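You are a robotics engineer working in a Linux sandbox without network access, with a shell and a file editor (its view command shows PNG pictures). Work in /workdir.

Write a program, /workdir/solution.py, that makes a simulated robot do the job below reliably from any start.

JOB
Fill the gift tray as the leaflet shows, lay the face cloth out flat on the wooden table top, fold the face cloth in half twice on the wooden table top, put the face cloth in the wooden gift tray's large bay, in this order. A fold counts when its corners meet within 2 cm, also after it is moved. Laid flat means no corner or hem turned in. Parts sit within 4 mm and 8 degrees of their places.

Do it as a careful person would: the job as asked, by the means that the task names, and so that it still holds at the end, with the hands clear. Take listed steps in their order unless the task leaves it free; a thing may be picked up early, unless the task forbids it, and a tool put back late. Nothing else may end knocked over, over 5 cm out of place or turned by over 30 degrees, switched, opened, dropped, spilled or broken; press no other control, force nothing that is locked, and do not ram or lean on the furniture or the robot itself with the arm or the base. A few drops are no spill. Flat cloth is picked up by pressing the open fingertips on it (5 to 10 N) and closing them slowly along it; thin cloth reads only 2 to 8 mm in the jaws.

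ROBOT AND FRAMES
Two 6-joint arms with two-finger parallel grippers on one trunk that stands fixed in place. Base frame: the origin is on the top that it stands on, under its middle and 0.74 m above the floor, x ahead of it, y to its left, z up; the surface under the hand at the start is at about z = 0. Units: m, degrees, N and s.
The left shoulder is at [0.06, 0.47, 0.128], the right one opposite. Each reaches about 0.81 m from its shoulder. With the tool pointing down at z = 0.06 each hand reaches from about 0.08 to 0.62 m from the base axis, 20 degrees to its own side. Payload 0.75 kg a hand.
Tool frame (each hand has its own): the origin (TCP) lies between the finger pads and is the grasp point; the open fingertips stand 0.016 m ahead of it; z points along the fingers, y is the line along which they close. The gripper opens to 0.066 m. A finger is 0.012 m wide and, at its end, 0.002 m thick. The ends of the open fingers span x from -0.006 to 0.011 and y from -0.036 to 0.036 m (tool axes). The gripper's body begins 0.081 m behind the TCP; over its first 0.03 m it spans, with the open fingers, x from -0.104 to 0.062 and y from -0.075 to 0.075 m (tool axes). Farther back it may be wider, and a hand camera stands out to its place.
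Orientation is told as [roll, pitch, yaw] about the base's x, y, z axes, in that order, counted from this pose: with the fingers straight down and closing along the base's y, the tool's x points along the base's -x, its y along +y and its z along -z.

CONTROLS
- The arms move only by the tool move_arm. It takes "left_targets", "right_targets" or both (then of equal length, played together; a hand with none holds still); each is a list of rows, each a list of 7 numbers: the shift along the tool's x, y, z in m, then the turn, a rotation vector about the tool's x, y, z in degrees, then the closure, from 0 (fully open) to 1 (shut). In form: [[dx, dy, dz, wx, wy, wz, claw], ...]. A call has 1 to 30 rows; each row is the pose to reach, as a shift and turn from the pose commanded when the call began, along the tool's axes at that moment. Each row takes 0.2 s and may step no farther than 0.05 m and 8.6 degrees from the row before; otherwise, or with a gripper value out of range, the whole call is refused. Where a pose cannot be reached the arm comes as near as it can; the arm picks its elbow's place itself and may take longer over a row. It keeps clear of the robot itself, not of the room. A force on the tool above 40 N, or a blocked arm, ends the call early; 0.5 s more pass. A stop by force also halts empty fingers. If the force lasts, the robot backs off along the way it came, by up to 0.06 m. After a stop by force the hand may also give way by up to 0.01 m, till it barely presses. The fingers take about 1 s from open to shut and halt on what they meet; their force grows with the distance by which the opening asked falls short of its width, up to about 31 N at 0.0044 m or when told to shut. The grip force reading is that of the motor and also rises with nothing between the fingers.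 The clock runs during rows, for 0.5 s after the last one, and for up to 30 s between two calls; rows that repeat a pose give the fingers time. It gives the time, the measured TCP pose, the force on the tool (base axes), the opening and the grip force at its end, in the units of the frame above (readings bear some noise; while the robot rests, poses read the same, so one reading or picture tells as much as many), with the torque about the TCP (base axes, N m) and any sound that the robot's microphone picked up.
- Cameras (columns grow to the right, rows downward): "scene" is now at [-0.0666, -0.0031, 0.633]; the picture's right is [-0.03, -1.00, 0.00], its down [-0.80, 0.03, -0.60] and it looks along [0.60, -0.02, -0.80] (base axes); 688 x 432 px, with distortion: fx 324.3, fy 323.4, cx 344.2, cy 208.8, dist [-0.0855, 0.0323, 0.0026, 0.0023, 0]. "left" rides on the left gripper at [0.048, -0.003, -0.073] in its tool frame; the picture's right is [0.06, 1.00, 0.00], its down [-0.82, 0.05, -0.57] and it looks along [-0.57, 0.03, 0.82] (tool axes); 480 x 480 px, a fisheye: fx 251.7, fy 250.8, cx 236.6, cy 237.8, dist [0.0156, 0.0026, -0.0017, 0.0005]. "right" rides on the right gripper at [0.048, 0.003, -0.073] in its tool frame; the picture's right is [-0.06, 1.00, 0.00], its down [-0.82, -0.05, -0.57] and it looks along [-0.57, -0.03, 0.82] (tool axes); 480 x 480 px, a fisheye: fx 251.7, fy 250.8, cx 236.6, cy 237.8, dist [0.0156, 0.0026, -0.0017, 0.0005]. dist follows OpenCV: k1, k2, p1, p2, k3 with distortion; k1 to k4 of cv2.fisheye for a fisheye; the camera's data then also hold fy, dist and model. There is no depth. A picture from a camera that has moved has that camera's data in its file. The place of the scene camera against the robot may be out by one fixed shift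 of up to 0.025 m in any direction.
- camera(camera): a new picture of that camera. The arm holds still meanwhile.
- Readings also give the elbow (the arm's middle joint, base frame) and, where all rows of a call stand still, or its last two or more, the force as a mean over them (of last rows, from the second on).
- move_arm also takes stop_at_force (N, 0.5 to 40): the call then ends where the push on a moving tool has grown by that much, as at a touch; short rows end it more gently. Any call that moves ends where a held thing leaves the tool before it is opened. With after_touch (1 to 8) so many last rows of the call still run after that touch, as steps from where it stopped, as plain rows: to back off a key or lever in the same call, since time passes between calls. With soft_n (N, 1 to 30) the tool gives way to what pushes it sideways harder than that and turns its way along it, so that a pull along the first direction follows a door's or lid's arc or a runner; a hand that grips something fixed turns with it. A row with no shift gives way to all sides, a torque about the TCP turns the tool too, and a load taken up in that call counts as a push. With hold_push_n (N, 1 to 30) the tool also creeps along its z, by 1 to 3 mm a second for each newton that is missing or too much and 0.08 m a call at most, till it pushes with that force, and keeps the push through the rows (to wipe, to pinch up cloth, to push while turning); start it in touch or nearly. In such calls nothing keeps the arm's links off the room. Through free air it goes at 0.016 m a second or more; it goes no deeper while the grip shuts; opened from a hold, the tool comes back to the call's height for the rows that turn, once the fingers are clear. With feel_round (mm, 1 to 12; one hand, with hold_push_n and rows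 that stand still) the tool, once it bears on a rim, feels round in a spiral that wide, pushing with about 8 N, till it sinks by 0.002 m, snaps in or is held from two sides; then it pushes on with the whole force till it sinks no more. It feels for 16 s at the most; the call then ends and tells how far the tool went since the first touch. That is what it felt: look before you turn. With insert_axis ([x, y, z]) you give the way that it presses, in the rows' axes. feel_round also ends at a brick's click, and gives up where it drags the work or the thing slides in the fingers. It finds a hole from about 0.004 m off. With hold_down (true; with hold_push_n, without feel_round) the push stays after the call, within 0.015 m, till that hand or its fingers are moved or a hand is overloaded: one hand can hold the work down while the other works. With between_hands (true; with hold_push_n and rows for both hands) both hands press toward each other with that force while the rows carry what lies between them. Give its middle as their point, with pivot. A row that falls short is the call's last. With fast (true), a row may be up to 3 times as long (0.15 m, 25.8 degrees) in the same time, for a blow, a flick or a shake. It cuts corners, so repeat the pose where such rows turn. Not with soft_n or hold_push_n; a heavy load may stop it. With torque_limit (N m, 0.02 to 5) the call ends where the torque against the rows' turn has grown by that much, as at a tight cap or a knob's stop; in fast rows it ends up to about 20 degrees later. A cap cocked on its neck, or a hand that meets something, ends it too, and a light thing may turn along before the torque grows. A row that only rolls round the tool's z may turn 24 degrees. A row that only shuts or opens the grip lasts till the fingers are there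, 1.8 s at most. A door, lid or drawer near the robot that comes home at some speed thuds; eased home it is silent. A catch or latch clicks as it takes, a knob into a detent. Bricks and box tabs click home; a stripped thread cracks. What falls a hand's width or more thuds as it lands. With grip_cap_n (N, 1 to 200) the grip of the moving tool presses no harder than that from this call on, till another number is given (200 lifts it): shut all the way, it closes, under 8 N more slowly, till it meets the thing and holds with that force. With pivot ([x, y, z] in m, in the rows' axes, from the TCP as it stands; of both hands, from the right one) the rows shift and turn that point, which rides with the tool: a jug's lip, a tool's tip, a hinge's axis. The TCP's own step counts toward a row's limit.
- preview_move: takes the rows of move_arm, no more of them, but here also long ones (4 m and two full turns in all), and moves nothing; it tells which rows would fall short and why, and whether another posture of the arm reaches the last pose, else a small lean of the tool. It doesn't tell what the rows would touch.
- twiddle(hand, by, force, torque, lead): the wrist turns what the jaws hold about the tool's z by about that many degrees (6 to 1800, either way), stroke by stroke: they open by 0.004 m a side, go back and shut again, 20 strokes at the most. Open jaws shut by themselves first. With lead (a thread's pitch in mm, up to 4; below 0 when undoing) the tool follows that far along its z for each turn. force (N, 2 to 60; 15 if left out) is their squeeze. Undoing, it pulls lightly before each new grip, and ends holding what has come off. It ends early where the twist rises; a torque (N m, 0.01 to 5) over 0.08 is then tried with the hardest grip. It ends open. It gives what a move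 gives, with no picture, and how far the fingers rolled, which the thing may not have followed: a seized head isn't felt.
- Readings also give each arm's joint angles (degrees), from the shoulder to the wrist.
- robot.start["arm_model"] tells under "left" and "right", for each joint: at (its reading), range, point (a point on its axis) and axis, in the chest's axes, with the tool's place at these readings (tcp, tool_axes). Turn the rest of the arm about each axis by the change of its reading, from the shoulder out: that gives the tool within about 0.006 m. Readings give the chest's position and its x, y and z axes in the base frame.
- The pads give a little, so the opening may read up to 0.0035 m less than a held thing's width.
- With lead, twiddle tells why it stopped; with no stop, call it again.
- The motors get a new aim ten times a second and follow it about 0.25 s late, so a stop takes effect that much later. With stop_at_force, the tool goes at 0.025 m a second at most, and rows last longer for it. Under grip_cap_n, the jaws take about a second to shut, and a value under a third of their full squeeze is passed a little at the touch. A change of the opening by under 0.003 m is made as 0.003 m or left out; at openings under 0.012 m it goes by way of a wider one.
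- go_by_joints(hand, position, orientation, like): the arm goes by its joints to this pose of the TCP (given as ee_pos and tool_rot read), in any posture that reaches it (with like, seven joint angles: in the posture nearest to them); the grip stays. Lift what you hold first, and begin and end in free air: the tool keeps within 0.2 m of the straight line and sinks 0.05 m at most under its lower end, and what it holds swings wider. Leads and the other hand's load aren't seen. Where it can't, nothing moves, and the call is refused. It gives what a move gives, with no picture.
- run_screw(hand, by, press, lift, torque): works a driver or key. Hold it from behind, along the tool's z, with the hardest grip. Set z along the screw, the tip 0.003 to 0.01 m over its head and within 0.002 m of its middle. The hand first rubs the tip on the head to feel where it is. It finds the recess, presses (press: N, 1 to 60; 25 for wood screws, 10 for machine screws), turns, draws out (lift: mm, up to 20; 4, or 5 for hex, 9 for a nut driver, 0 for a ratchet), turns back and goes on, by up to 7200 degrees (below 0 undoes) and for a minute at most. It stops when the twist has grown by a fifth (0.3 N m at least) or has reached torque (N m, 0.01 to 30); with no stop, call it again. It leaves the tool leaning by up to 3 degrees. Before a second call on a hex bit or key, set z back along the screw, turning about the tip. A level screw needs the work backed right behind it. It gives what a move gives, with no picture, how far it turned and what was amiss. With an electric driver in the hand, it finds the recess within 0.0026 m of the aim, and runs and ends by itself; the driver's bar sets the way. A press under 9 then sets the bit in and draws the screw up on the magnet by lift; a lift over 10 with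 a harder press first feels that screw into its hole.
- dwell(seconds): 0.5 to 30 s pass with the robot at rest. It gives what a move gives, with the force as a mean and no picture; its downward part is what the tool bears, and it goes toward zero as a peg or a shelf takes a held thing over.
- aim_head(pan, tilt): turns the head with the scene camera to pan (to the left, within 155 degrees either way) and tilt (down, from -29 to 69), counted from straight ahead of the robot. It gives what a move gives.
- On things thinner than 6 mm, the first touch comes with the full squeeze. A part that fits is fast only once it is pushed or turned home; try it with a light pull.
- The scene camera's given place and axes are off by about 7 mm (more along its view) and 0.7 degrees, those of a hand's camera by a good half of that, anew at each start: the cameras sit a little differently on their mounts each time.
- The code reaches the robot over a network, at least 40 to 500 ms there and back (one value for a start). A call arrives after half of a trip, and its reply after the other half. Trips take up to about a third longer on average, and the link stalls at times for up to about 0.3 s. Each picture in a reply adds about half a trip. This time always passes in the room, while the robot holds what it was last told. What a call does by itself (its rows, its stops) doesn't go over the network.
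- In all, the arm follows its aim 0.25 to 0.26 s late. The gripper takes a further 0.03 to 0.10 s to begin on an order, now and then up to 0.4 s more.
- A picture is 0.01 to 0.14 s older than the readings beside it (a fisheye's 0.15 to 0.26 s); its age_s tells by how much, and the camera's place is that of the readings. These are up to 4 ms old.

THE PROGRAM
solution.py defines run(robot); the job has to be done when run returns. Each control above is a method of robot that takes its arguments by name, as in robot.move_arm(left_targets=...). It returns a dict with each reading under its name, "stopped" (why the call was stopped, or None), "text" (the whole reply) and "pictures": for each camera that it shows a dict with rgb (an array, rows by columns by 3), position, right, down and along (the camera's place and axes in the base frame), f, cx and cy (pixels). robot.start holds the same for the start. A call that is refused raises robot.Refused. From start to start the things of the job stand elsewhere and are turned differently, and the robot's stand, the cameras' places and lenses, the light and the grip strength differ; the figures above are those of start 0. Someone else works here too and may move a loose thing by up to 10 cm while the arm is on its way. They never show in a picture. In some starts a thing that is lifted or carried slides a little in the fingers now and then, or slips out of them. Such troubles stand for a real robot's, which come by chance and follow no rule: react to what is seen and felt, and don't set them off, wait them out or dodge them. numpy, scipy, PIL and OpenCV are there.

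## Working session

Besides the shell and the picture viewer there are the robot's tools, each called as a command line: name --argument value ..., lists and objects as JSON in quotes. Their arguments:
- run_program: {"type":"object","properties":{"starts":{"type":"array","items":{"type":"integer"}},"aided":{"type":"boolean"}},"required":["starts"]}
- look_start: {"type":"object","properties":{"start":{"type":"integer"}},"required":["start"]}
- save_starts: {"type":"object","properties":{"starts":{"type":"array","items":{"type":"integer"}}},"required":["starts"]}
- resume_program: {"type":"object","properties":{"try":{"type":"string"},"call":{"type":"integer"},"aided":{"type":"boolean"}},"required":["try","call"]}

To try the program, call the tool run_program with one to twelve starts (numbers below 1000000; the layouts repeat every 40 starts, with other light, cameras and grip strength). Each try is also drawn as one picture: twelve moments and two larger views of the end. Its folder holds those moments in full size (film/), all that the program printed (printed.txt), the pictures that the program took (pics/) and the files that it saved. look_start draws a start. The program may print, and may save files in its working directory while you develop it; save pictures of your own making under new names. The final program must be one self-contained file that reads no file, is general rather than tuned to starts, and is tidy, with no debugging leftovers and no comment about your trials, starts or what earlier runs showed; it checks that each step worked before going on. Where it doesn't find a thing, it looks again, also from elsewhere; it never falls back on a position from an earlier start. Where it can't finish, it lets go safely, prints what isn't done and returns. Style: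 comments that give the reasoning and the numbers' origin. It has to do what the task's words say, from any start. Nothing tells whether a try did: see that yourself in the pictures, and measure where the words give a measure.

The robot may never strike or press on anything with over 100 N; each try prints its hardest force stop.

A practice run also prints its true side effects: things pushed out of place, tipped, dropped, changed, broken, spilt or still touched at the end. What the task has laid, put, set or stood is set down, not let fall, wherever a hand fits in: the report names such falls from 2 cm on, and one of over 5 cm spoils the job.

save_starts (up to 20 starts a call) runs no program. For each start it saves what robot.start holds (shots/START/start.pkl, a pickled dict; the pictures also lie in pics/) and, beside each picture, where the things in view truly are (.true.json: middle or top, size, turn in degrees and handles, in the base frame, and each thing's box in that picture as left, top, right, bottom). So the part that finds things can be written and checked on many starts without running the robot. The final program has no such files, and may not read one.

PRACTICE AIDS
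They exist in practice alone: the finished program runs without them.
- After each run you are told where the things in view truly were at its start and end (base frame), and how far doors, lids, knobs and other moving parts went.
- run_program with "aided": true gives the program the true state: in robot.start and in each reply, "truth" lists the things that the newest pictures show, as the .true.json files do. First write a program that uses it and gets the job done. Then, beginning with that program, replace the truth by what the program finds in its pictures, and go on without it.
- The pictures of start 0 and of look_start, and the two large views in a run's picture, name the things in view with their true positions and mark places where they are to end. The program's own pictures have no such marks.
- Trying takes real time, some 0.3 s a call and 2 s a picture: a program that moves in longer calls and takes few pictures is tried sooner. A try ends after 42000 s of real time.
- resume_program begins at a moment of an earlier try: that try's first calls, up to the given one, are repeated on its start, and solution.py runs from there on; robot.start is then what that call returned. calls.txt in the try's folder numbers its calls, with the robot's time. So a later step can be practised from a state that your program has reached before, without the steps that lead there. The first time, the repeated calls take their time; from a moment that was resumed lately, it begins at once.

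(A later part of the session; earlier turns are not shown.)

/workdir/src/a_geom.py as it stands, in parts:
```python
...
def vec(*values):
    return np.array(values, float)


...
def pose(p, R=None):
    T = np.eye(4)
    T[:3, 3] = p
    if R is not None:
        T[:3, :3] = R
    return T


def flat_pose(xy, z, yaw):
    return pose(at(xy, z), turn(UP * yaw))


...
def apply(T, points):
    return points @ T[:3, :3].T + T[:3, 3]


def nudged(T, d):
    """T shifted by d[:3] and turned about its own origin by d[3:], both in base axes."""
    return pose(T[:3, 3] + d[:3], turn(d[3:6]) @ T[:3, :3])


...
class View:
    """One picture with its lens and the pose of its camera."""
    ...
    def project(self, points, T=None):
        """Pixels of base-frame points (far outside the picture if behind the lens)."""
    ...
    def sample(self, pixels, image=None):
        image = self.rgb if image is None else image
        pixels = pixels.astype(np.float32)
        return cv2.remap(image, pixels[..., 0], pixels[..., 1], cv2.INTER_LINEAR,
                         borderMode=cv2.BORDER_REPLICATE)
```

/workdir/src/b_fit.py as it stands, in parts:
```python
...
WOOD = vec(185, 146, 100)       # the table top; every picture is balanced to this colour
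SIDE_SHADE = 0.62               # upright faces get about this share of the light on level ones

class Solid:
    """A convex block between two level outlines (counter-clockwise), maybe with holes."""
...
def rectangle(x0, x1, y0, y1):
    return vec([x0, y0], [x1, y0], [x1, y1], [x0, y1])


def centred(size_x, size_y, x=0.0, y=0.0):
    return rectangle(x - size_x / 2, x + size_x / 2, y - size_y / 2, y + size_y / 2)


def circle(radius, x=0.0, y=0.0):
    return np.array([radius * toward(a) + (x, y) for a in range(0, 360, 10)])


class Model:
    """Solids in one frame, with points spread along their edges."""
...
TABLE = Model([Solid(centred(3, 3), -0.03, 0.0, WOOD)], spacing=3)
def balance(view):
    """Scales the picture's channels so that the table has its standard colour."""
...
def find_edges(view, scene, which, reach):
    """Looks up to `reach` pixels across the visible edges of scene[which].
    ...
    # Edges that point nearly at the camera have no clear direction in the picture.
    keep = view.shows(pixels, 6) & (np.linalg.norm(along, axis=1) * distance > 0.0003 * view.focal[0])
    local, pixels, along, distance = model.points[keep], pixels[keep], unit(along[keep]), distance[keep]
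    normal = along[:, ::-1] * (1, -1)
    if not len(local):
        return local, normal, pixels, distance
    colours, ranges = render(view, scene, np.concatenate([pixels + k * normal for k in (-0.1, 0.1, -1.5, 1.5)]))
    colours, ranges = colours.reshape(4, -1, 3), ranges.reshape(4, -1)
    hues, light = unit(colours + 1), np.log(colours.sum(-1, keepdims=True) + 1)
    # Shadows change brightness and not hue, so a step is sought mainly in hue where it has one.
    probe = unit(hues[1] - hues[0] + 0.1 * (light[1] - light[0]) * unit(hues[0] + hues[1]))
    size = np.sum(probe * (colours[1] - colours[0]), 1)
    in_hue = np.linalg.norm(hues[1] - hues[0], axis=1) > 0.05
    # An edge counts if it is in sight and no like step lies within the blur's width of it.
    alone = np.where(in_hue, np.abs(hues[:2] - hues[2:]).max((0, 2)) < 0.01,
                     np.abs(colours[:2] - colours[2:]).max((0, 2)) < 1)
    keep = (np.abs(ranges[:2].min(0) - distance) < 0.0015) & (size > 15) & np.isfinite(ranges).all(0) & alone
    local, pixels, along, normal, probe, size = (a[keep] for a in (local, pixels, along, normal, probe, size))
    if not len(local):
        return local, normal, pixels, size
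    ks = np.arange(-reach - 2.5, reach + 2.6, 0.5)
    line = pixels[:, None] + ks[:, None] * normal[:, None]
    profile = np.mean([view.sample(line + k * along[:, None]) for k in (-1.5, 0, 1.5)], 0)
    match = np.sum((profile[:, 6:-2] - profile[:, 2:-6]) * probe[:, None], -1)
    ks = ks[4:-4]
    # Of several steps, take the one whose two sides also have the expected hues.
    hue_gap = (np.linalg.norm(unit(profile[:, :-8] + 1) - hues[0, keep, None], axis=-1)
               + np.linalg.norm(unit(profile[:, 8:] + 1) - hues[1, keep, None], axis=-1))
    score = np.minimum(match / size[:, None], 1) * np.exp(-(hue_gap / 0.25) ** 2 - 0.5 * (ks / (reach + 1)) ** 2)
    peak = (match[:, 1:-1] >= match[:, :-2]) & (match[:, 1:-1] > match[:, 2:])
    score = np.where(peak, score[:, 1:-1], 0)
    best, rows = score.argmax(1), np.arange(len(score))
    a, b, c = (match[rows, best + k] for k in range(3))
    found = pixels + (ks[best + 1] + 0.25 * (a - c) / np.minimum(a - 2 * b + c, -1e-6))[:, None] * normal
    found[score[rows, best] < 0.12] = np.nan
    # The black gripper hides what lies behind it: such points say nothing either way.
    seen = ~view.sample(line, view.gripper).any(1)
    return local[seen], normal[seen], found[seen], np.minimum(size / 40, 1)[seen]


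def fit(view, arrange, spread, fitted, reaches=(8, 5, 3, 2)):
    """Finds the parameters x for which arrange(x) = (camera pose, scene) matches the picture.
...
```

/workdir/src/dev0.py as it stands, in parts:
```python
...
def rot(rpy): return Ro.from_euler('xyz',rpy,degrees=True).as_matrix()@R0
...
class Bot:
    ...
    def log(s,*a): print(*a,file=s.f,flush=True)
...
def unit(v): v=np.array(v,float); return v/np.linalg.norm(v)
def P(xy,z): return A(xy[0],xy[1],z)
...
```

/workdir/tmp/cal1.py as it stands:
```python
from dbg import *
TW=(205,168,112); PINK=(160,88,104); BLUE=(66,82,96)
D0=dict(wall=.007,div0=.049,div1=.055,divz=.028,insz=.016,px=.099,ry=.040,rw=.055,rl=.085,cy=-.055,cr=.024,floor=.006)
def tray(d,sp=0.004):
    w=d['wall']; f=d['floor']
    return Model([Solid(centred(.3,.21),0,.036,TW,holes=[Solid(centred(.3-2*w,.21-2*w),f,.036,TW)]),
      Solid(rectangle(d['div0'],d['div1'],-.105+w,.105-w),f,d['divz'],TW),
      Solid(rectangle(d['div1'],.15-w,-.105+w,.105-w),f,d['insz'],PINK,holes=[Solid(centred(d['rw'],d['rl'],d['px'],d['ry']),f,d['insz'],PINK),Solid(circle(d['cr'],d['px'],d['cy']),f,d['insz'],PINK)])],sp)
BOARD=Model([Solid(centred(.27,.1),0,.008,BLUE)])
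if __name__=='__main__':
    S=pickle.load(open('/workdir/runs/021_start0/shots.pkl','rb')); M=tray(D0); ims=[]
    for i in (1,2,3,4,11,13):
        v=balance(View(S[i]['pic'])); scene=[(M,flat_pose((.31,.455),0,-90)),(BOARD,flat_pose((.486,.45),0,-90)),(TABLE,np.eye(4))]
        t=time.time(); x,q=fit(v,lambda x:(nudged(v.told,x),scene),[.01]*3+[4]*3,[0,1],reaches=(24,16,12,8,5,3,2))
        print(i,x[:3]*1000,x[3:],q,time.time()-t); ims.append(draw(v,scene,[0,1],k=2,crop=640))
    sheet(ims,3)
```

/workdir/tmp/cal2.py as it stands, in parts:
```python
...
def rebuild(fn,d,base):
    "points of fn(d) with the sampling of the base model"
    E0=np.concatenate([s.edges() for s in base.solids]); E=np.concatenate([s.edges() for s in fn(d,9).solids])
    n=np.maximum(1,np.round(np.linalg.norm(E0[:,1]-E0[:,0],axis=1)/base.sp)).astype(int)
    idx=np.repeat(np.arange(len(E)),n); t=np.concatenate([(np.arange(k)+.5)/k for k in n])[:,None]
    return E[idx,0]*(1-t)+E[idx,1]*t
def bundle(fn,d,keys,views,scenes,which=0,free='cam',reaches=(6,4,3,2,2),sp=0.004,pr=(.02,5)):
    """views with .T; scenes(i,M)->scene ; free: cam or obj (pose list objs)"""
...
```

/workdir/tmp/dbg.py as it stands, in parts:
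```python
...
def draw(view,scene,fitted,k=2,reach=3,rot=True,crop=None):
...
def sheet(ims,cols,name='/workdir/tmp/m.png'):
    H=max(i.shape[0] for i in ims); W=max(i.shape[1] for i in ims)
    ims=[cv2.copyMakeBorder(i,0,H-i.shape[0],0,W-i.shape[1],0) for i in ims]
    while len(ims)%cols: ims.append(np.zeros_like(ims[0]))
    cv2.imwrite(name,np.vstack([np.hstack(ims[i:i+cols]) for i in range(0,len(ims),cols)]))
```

View /workdir/tmp/m.png

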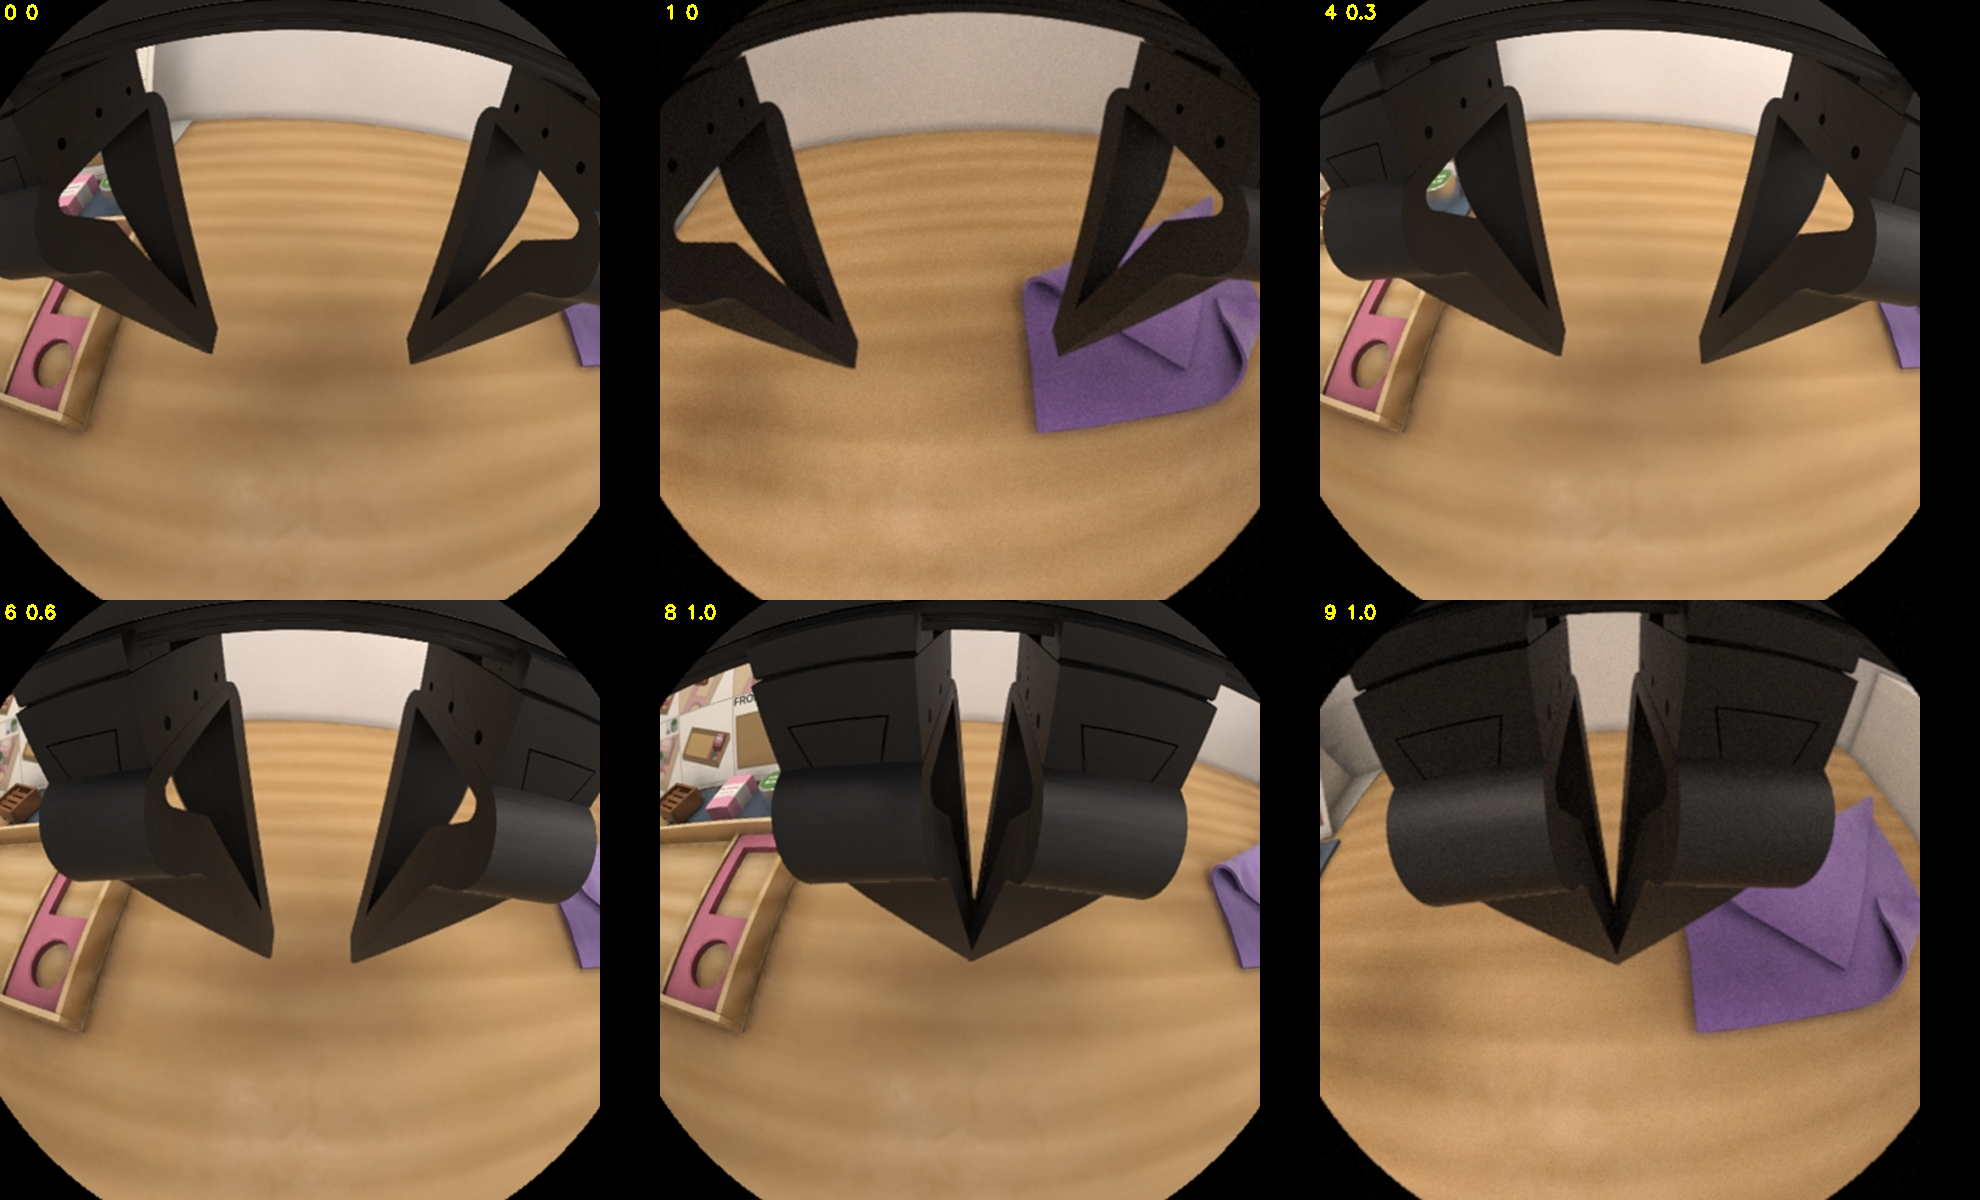

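```bash
cd /workdir
python3 - <<'EOF'
s=open('src/b_fit.py').read()
s=s.replace("hues, light = unit(colours + 1), np.log(colours.sum(-1, keepdims=True) + 1)","hues, light = unit(colours + HAZE), np.log(colours.sum(-1, keepdims=True) + 1)")
s=s.replace("unit(profile[:, :-8] + 1)","unit(profile[:, :-8] + HAZE)").replace("unit(profile[:, 8:] + 1)","unit(profile[:, 8:] + HAZE)")
s=s.replace("""    in_hue = np.linalg.norm(hues[1] - hues[0], axis=1) > 0.05
""","""    in_hue = np.linalg.norm(hues[1] - hues[0], axis=1) > 0.05
""")
s=s.replace("""    alone = np.where(in_hue, np.abs(hues[:2] - hues[2:]).max((0, 2)) < 0.01,""","""    alone = np.where(in_hue, np.abs(hues[:2] - hues[2:]).max((0, 2)) < 0.025,""")
s=s.replace("""    seen = ~view.sample(line, view.gripper).any(1)
""","""    seen = ~view.sample(line, view.gripper).any(1) | (model.solids[0].colour.max() < 50)
""")
s=s.replace("SIDE_SHADE = 0.62","HAZE = 10                       # added before taking a hue, so that the noise of near-black has none\nSIDE_SHADE = 0.62")
open('src/b_fit.py','w').write(s)
EOF
cd tmp && cat > cal4.py <<'EOF'
from cal2 import *
from dev0 import rot
BLACK=(36,33,30)
F0=dict(zt=.016,xa=-.004,xb=.008,y0=0.,tt=.002,Xa=-.012,Xb=.016,Y0=.003,Y1=.025)
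ZB=-.025
def fingers(d,w,sp=.002):
    S=[]
    for s in (1,-1):
        ys=lambda a,b:sorted((s*(w/2+a),s*(w/2+b)))
        S.append(Solid(rectangle(d['Xa'],d['Xb'],*ys(d['Y0'],d['Y1'])),ZB,d['zt'],BLACK,top=rectangle(d['xa'],d['xb'],*ys(d['y0'],d['y0']+d['tt']))))
    m=Model(S,sp); m.sp=sp; return m
def tips(v,w):
    m=(v.rgb.max(-1)<95).astype(np.uint8); out=[]
    for x0,x1 in ((120,238),(238,360)):
        ys,xs=np.nonzero(m[150:260,x0:x1]); k=np.argmin(ys); out.append((xs[ys==ys[k]].mean()+x0,ys[k]+150))
    return np.array(out)
if __name__=='__main__':
    V=[]
    for run in ('022_start0','022_start3'):
        S=pickle.load(open(f'/workdir/runs/{run}/shots.pkl','rb'))
        for i,s in enumerate(S[:8]):
            h=s['cam']; v=balance(View(s['pic'])); r=s['read']; v.w=r[h+'_grip_width']; v.tool=pose(r[h+'_ee_pos'],rot(r[h+'_tool_rot'])); v.g=(run[-1]=='3')*2+(h=='right'); V.append(v)
    d=dict(F0); keys=['xa','y0','tt','Xa','Xb','Y0','Y1']; mt=np.zeros((4,3))
    for g in range(4):
        vs=[v for v in V if v.g==g]
        f=lambda x:np.concatenate([(v.project(apply(v.tool,vec([d['xb'],-v.w/2,d['zt']],[d['xb'],v.w/2,d['zt']])),nudged(v.told,np.r_[v.tool[:3,:3]@x,0,0,0]))-tips(v,v.w)).ravel() for v in vs[:2]])
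        s=least_squares(f,np.zeros(3)); mt[g]=s.x; print(g,s.x*1000,np.abs(s.fun).max(),[v.w for v in vs])
    for reach in (20,14,10,6,4,3,2,2):
        E=[]
        for v in V:
            M=fingers(d,v.w); v.T=nudged(v.told,np.r_[v.tool[:3,:3]@mt[v.g],0,0,0]); P,n,f,w=find_edges(v,[(M,v.tool),(TABLE,np.eye(4))],0,reach); ok=~np.isnan(f[:,0])&(P[:,2]>ZB+.001)
            E.append((M,cKDTree(M.points).query(P[ok])[1],n[ok],f[ok]))
        def res(x):
            dd={**d,**{k:d[k]+y for k,y in zip(keys,x)}}; m=mt+x[len(keys):].reshape(4,3)
            return np.concatenate([np.sum((v.project(apply(v.tool,rebuild(lambda e,sp:fingers(e,v.w,sp),dd,M)[ix]),nudged(v.told,np.r_[v.tool[:3,:3]@m[v.g],0,0,0]))-f)*n,1) for v,(M,ix,n,f) in zip(V,E)]+[x/.002])
        s=least_squares(res,np.zeros(len(keys)+12),loss='cauchy',f_scale=reach/4,x_scale=.001,max_nfev=6,diff_step=None)
        d={**d,**{k:d[k]+y for k,y in zip(keys,s.x)}}; mt=mt+s.x[len(keys):].reshape(4,3)
        print(reach,len(s.fun),np.median(np.abs(s.fun)).round(2),' '.join(f'{k}={d[k]*1000:.1f}' for k in d),(mt*1000).round(1).tolist())
    sheet([draw(v,[(fingers(d,v.w),v.tool),(TABLE,np.eye(4))],[0],k=2,crop=640) for v in (V[0],V[7],V[12])],3)
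EOF
python3 cal4.py
```

```text
0 [-5.1074 -1.747   8.2331] 0.9587526293593385 [0.0659, 0.056, 0.0461, 0.0259]
1 [-2.2221  4.0583  3.396 ] 0.3111594823909911 [0.0659, 0.056, 0.0461, 0.0259]
2 [ 0.9874  3.6628 -1.1539] 0.6035214906792135 [0.066, 0.0559, 0.0461, 0.0259]
3 [ -3.9433  -7.0287 -14.3706] 22.04039518969978 [0.066, 0.0559, 0.0461, 0.0259]
20 1282 0.32 zt=16.0 xa=-2.3 xb=8.0 y0=0.1 tt=1.5 Xa=-15.8 Xb=14.9 Y0=3.6 Y1=22.4 [[-4.1, -2.0, 5.7], [-1.4, 4.3, 0.8], [2.1, 3.4, -3.8], [-1.3, -2.7, -8.9]]
14 1353 0.21 zt=16.0 xa=-1.8 xb=8.0 y0=0.0 tt=1.6 Xa=-16.5 Xb=16.9 Y0=3.9 Y1=17.3 [[-4.0, -2.0, 5.4], [-1.2, 4.3, 0.1], [2.2, 3.4, -4.5], [-0.3, -2.4, -1.5]]
10 1353 0.21 zt=16.0 xa=-1.9 xb=8.0 y0=-0.0 tt=1.6 Xa=-16.5 Xb=16.7 Y0=4.0 Y1=17.7 [[-4.0, -2.0, 5.4], [-1.2, 4.2, 0.2], [2.2, 3.4, -4.4], [-0.2, -2.4, -2.0]]
6 1349 0.19 zt=16.0 xa=-1.9 xb=8.0 y0=0.0 tt=1.6 Xa=-16.5 Xb=16.6 Y0=4.0 Y1=18.1 [[-4.0, -2.0, 5.4], [-1.2, 4.2, 0.2], [2.2, 3.4, -4.4], [-0.2, -2.4, -2.0]]
4 1347 0.18 zt=16.0 xa=-1.9 xb=8.0 y0=0.0 tt=1.7 Xa=-16.5 Xb=16.5 Y0=4.0 Y1=18.4 [[-4.0, -2.0, 5.4], [-1.2, 4.2, 0.2], [2.2, 3.4, -4.4], [-0.2, -2.3, -2.1]]
3 1371 0.17 zt=16.0 xa=-1.9 xb=8.0 y0=0.0 tt=1.7 Xa=-16.5 Xb=16.4 Y0=4.0 Y1=18.7 [[-3.9, -2.0, 5.3], [-1.1, 4.2, 0.2], [2.2, 3.4, -4.4], [-0.2, -2.4, -2.2]]
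2 1368 0.17 zt=16.0 xa=-1.9 xb=8.0 y0=0.0 tt=1.7 Xa=-16.5 Xb=16.2 Y0=4.0 Y1=19.0 [[-3.9, -2.0, 5.3], [-1.1, 4.2, 0.1], [2.2, 3.4, -4.4], [-0.2, -2.4, -2.3]]
2 1368 0.16 zt=16.0 xa=-1.9 xb=8.0 y0=0.0 tt=1.7 Xa=-16.5 Xb=16.2 Y0=4.0 Y1=19.1 [[-3.9, -2.0, 5.3], [-1.1, 4.2, 0.1], [2.2, 3.4, -4.4], [-0.2, -2.4, -2.3]]
```

View /workdir/tmp/m.png

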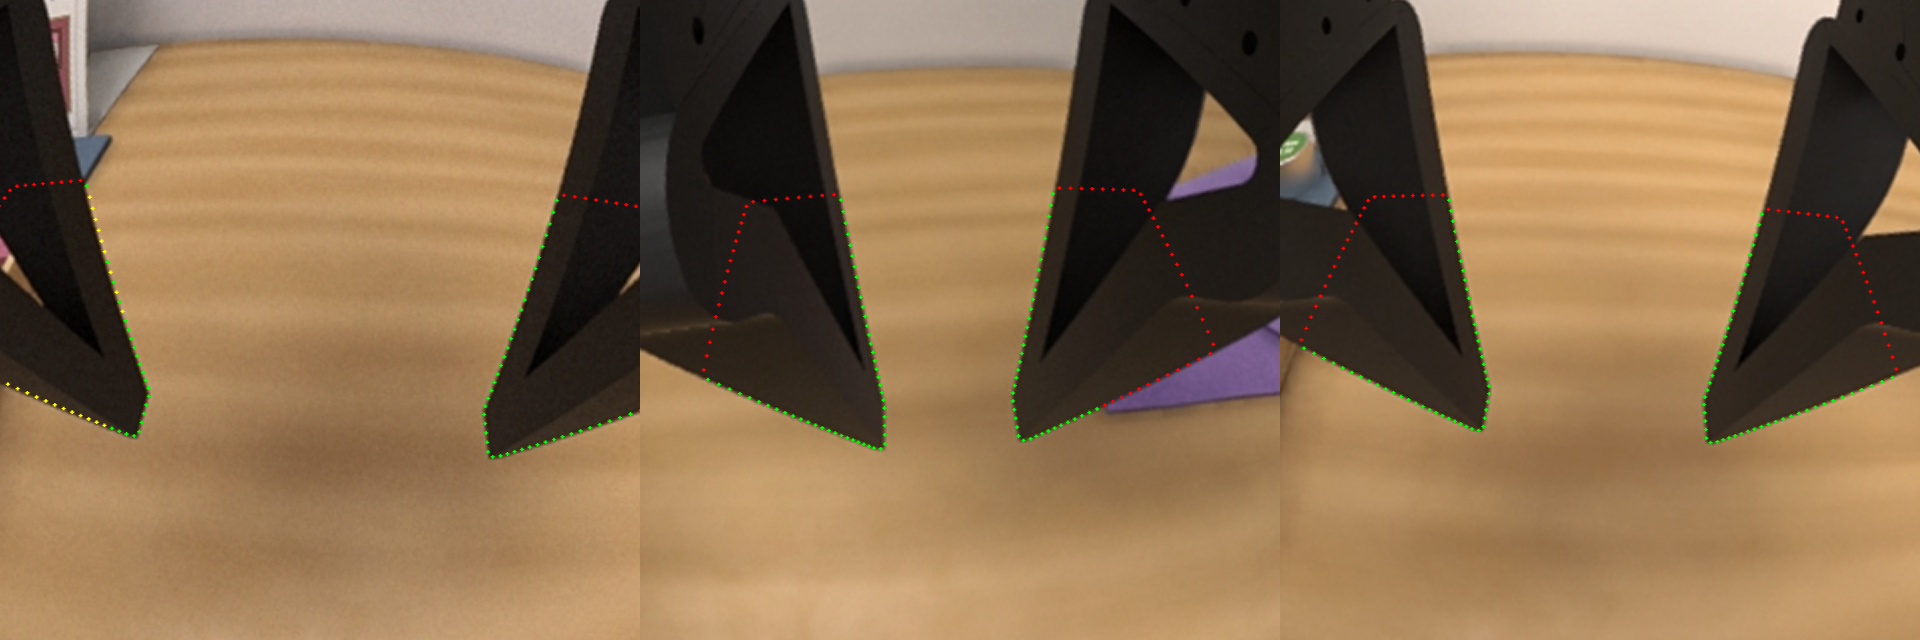

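```bash
cd /workdir/tmp && cat > cal5.py <<'EOF'
from cal2 import *
dT=dict(wall=.006,div0=.050,div1=.056,divz=.020,insz=.016,px=.100,ry=.0363,rw=.058,rl=.088,cy=-.056,cr=.024,floor=.006)
TR=tray(dT)
BROWN=(128,80,50); SOAP=(215,135,158); WHITE=(215,205,198); GREEN=(78,120,58); SILVER=(165,160,155)
def dish(d,sp=.003):
    return Model([Solid(centred(d['w'],d['l']),d['zf'],d['h'],BROWN,holes=[Solid(centred(d['iw'],d['il']),d['zs'],d['h'],BROWN)])],sp)
def soap(d,sp=.003):
    return Model([Solid(centred(d['w'],d['l']),0,d['h'],SOAP),Solid(centred(d['w']+.0004,d['b']),0,d['h']+.0002,WHITE)],sp)
def tin(d,sp=.003):
    return Model([Solid(circle(d['rb']),0,d['zl'],SILVER),Solid(circle(d['r']),d['zl'],d['h'],SILVER),Solid(circle(d['rg']),d['h'],d['h']+.0002,GREEN)],sp)
DD=dict(dish=dict(w=.056,l=.086,zf=.004,h=.032,iw=.046,il=.076,zs=.026),soap=dict(w=.043,l=.071,h=.026,b=.03),tin=dict(rb=.0225,r=.0235,zl=.026,h=.034,rg=.02))
FN=dict(dish=dish,soap=soap,tin=tin); NM=dict(dish='slatted soap dish',soap='blossom bath soap',tin='hand balm tin')
if __name__=='__main__':
    V=[]
    for run in ('021_start0','021_start3'):
        S=pickle.load(open(f'/workdir/runs/{run}/shots.pkl','rb')); tr={t['name']:t for t in S[0]['truth']}
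        P=lambda n:flat_pose(tr[n]['centre'],tr[n]['foot_top_z'][0],tr[n]['yaw'])
        for i in (2,3,4,5,6,7,8,9,10,11,12,13,16):
            v=balance(View(S[i]['pic'])); v.rest=[(TR,P('wooden gift tray')),(BOARD,P('gift board')),(TABLE,np.eye(4)),(Model([Solid(rectangle(.545,.8,.34,.76),0,.001,(200,192,185))],1),np.eye(4))]
            fit(v,lambda x:(nudged(v.told,x),v.rest),[.01]*3+[4]*3,[0],reaches=(24,16,12,8,5,3,2)); v.P={k:P(n) for k,n in NM.items()}; V.append(v)
    ims=[]
    for k in FN:
        others=lambda v:[(FN[o](DD[o]),v.P[o]) for o in FN if o!=k]
        for v in V: v.obj=v.P[k].copy(); v.oth=others(v)
        sc=lambda i,M:[(M,V[i].obj)]+V[i].oth+V[i].rest
        keys=[x for x in DD[k] if not (k=='dish' and x=='h')]
        d=bundle(FN[k],DD[k],keys,V,sc,free='obj',reaches=(5,3,3,2,2),sp=.003,pr=(.0003,.3))
        M=FN[k](d); ims+=[draw(V[i],sc(i,M),[0],k=4,crop=460) for i in dict(dish=(5,11,18,8),soap=(4,6,3,11),tin=(4,7,3,9))[k]]
    sheet(ims,4)
EOF
python3 cal5.py
```

```text
5 med 0.497 w=55.5 l=85.3 zf=4.4 iw=45.7 il=74.2 zs=24.3
3 med 0.208 w=55.5 l=85.2 zf=4.6 iw=45.9 il=73.9 zs=24.3
3 med 0.161 w=55.5 l=85.0 zf=4.7 iw=46.0 il=73.9 zs=24.2
2 med 0.147 w=55.5 l=85.0 zf=4.7 iw=46.0 il=73.8 zs=24.3
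2 med 0.138 w=55.5 l=85.0 zf=4.7 iw=46.1 il=73.7 zs=24.3
5 med 0.441 w=42.6 l=70.5 h=25.3 b=28.9
3 med 0.256 w=42.6 l=70.5 h=25.1 b=28.8
3 med 0.227 w=42.6 l=70.5 h=25.0 b=28.7
2 med 0.208 w=42.7 l=70.5 h=24.9 b=28.7
2 med 0.191 w=42.7 l=70.5 h=24.8 b=28.7
5 med 0.337 rb=22.1 r=23.4 zl=27.9 h=34.0 rg=20.1
3 med 0.221 rb=22.2 r=23.5 zl=28.8 h=34.0 rg=20.1
3 med 0.204 rb=22.2 r=23.5 zl=29.8 h=34.0 rg=20.2
2 med 0.185 rb=22.2 r=23.5 zl=30.9 h=34.1 rg=20.1
2 med 0.178 rb=22.3 r=23.6 zl=32.4 h=34.1 rg=20.1
```

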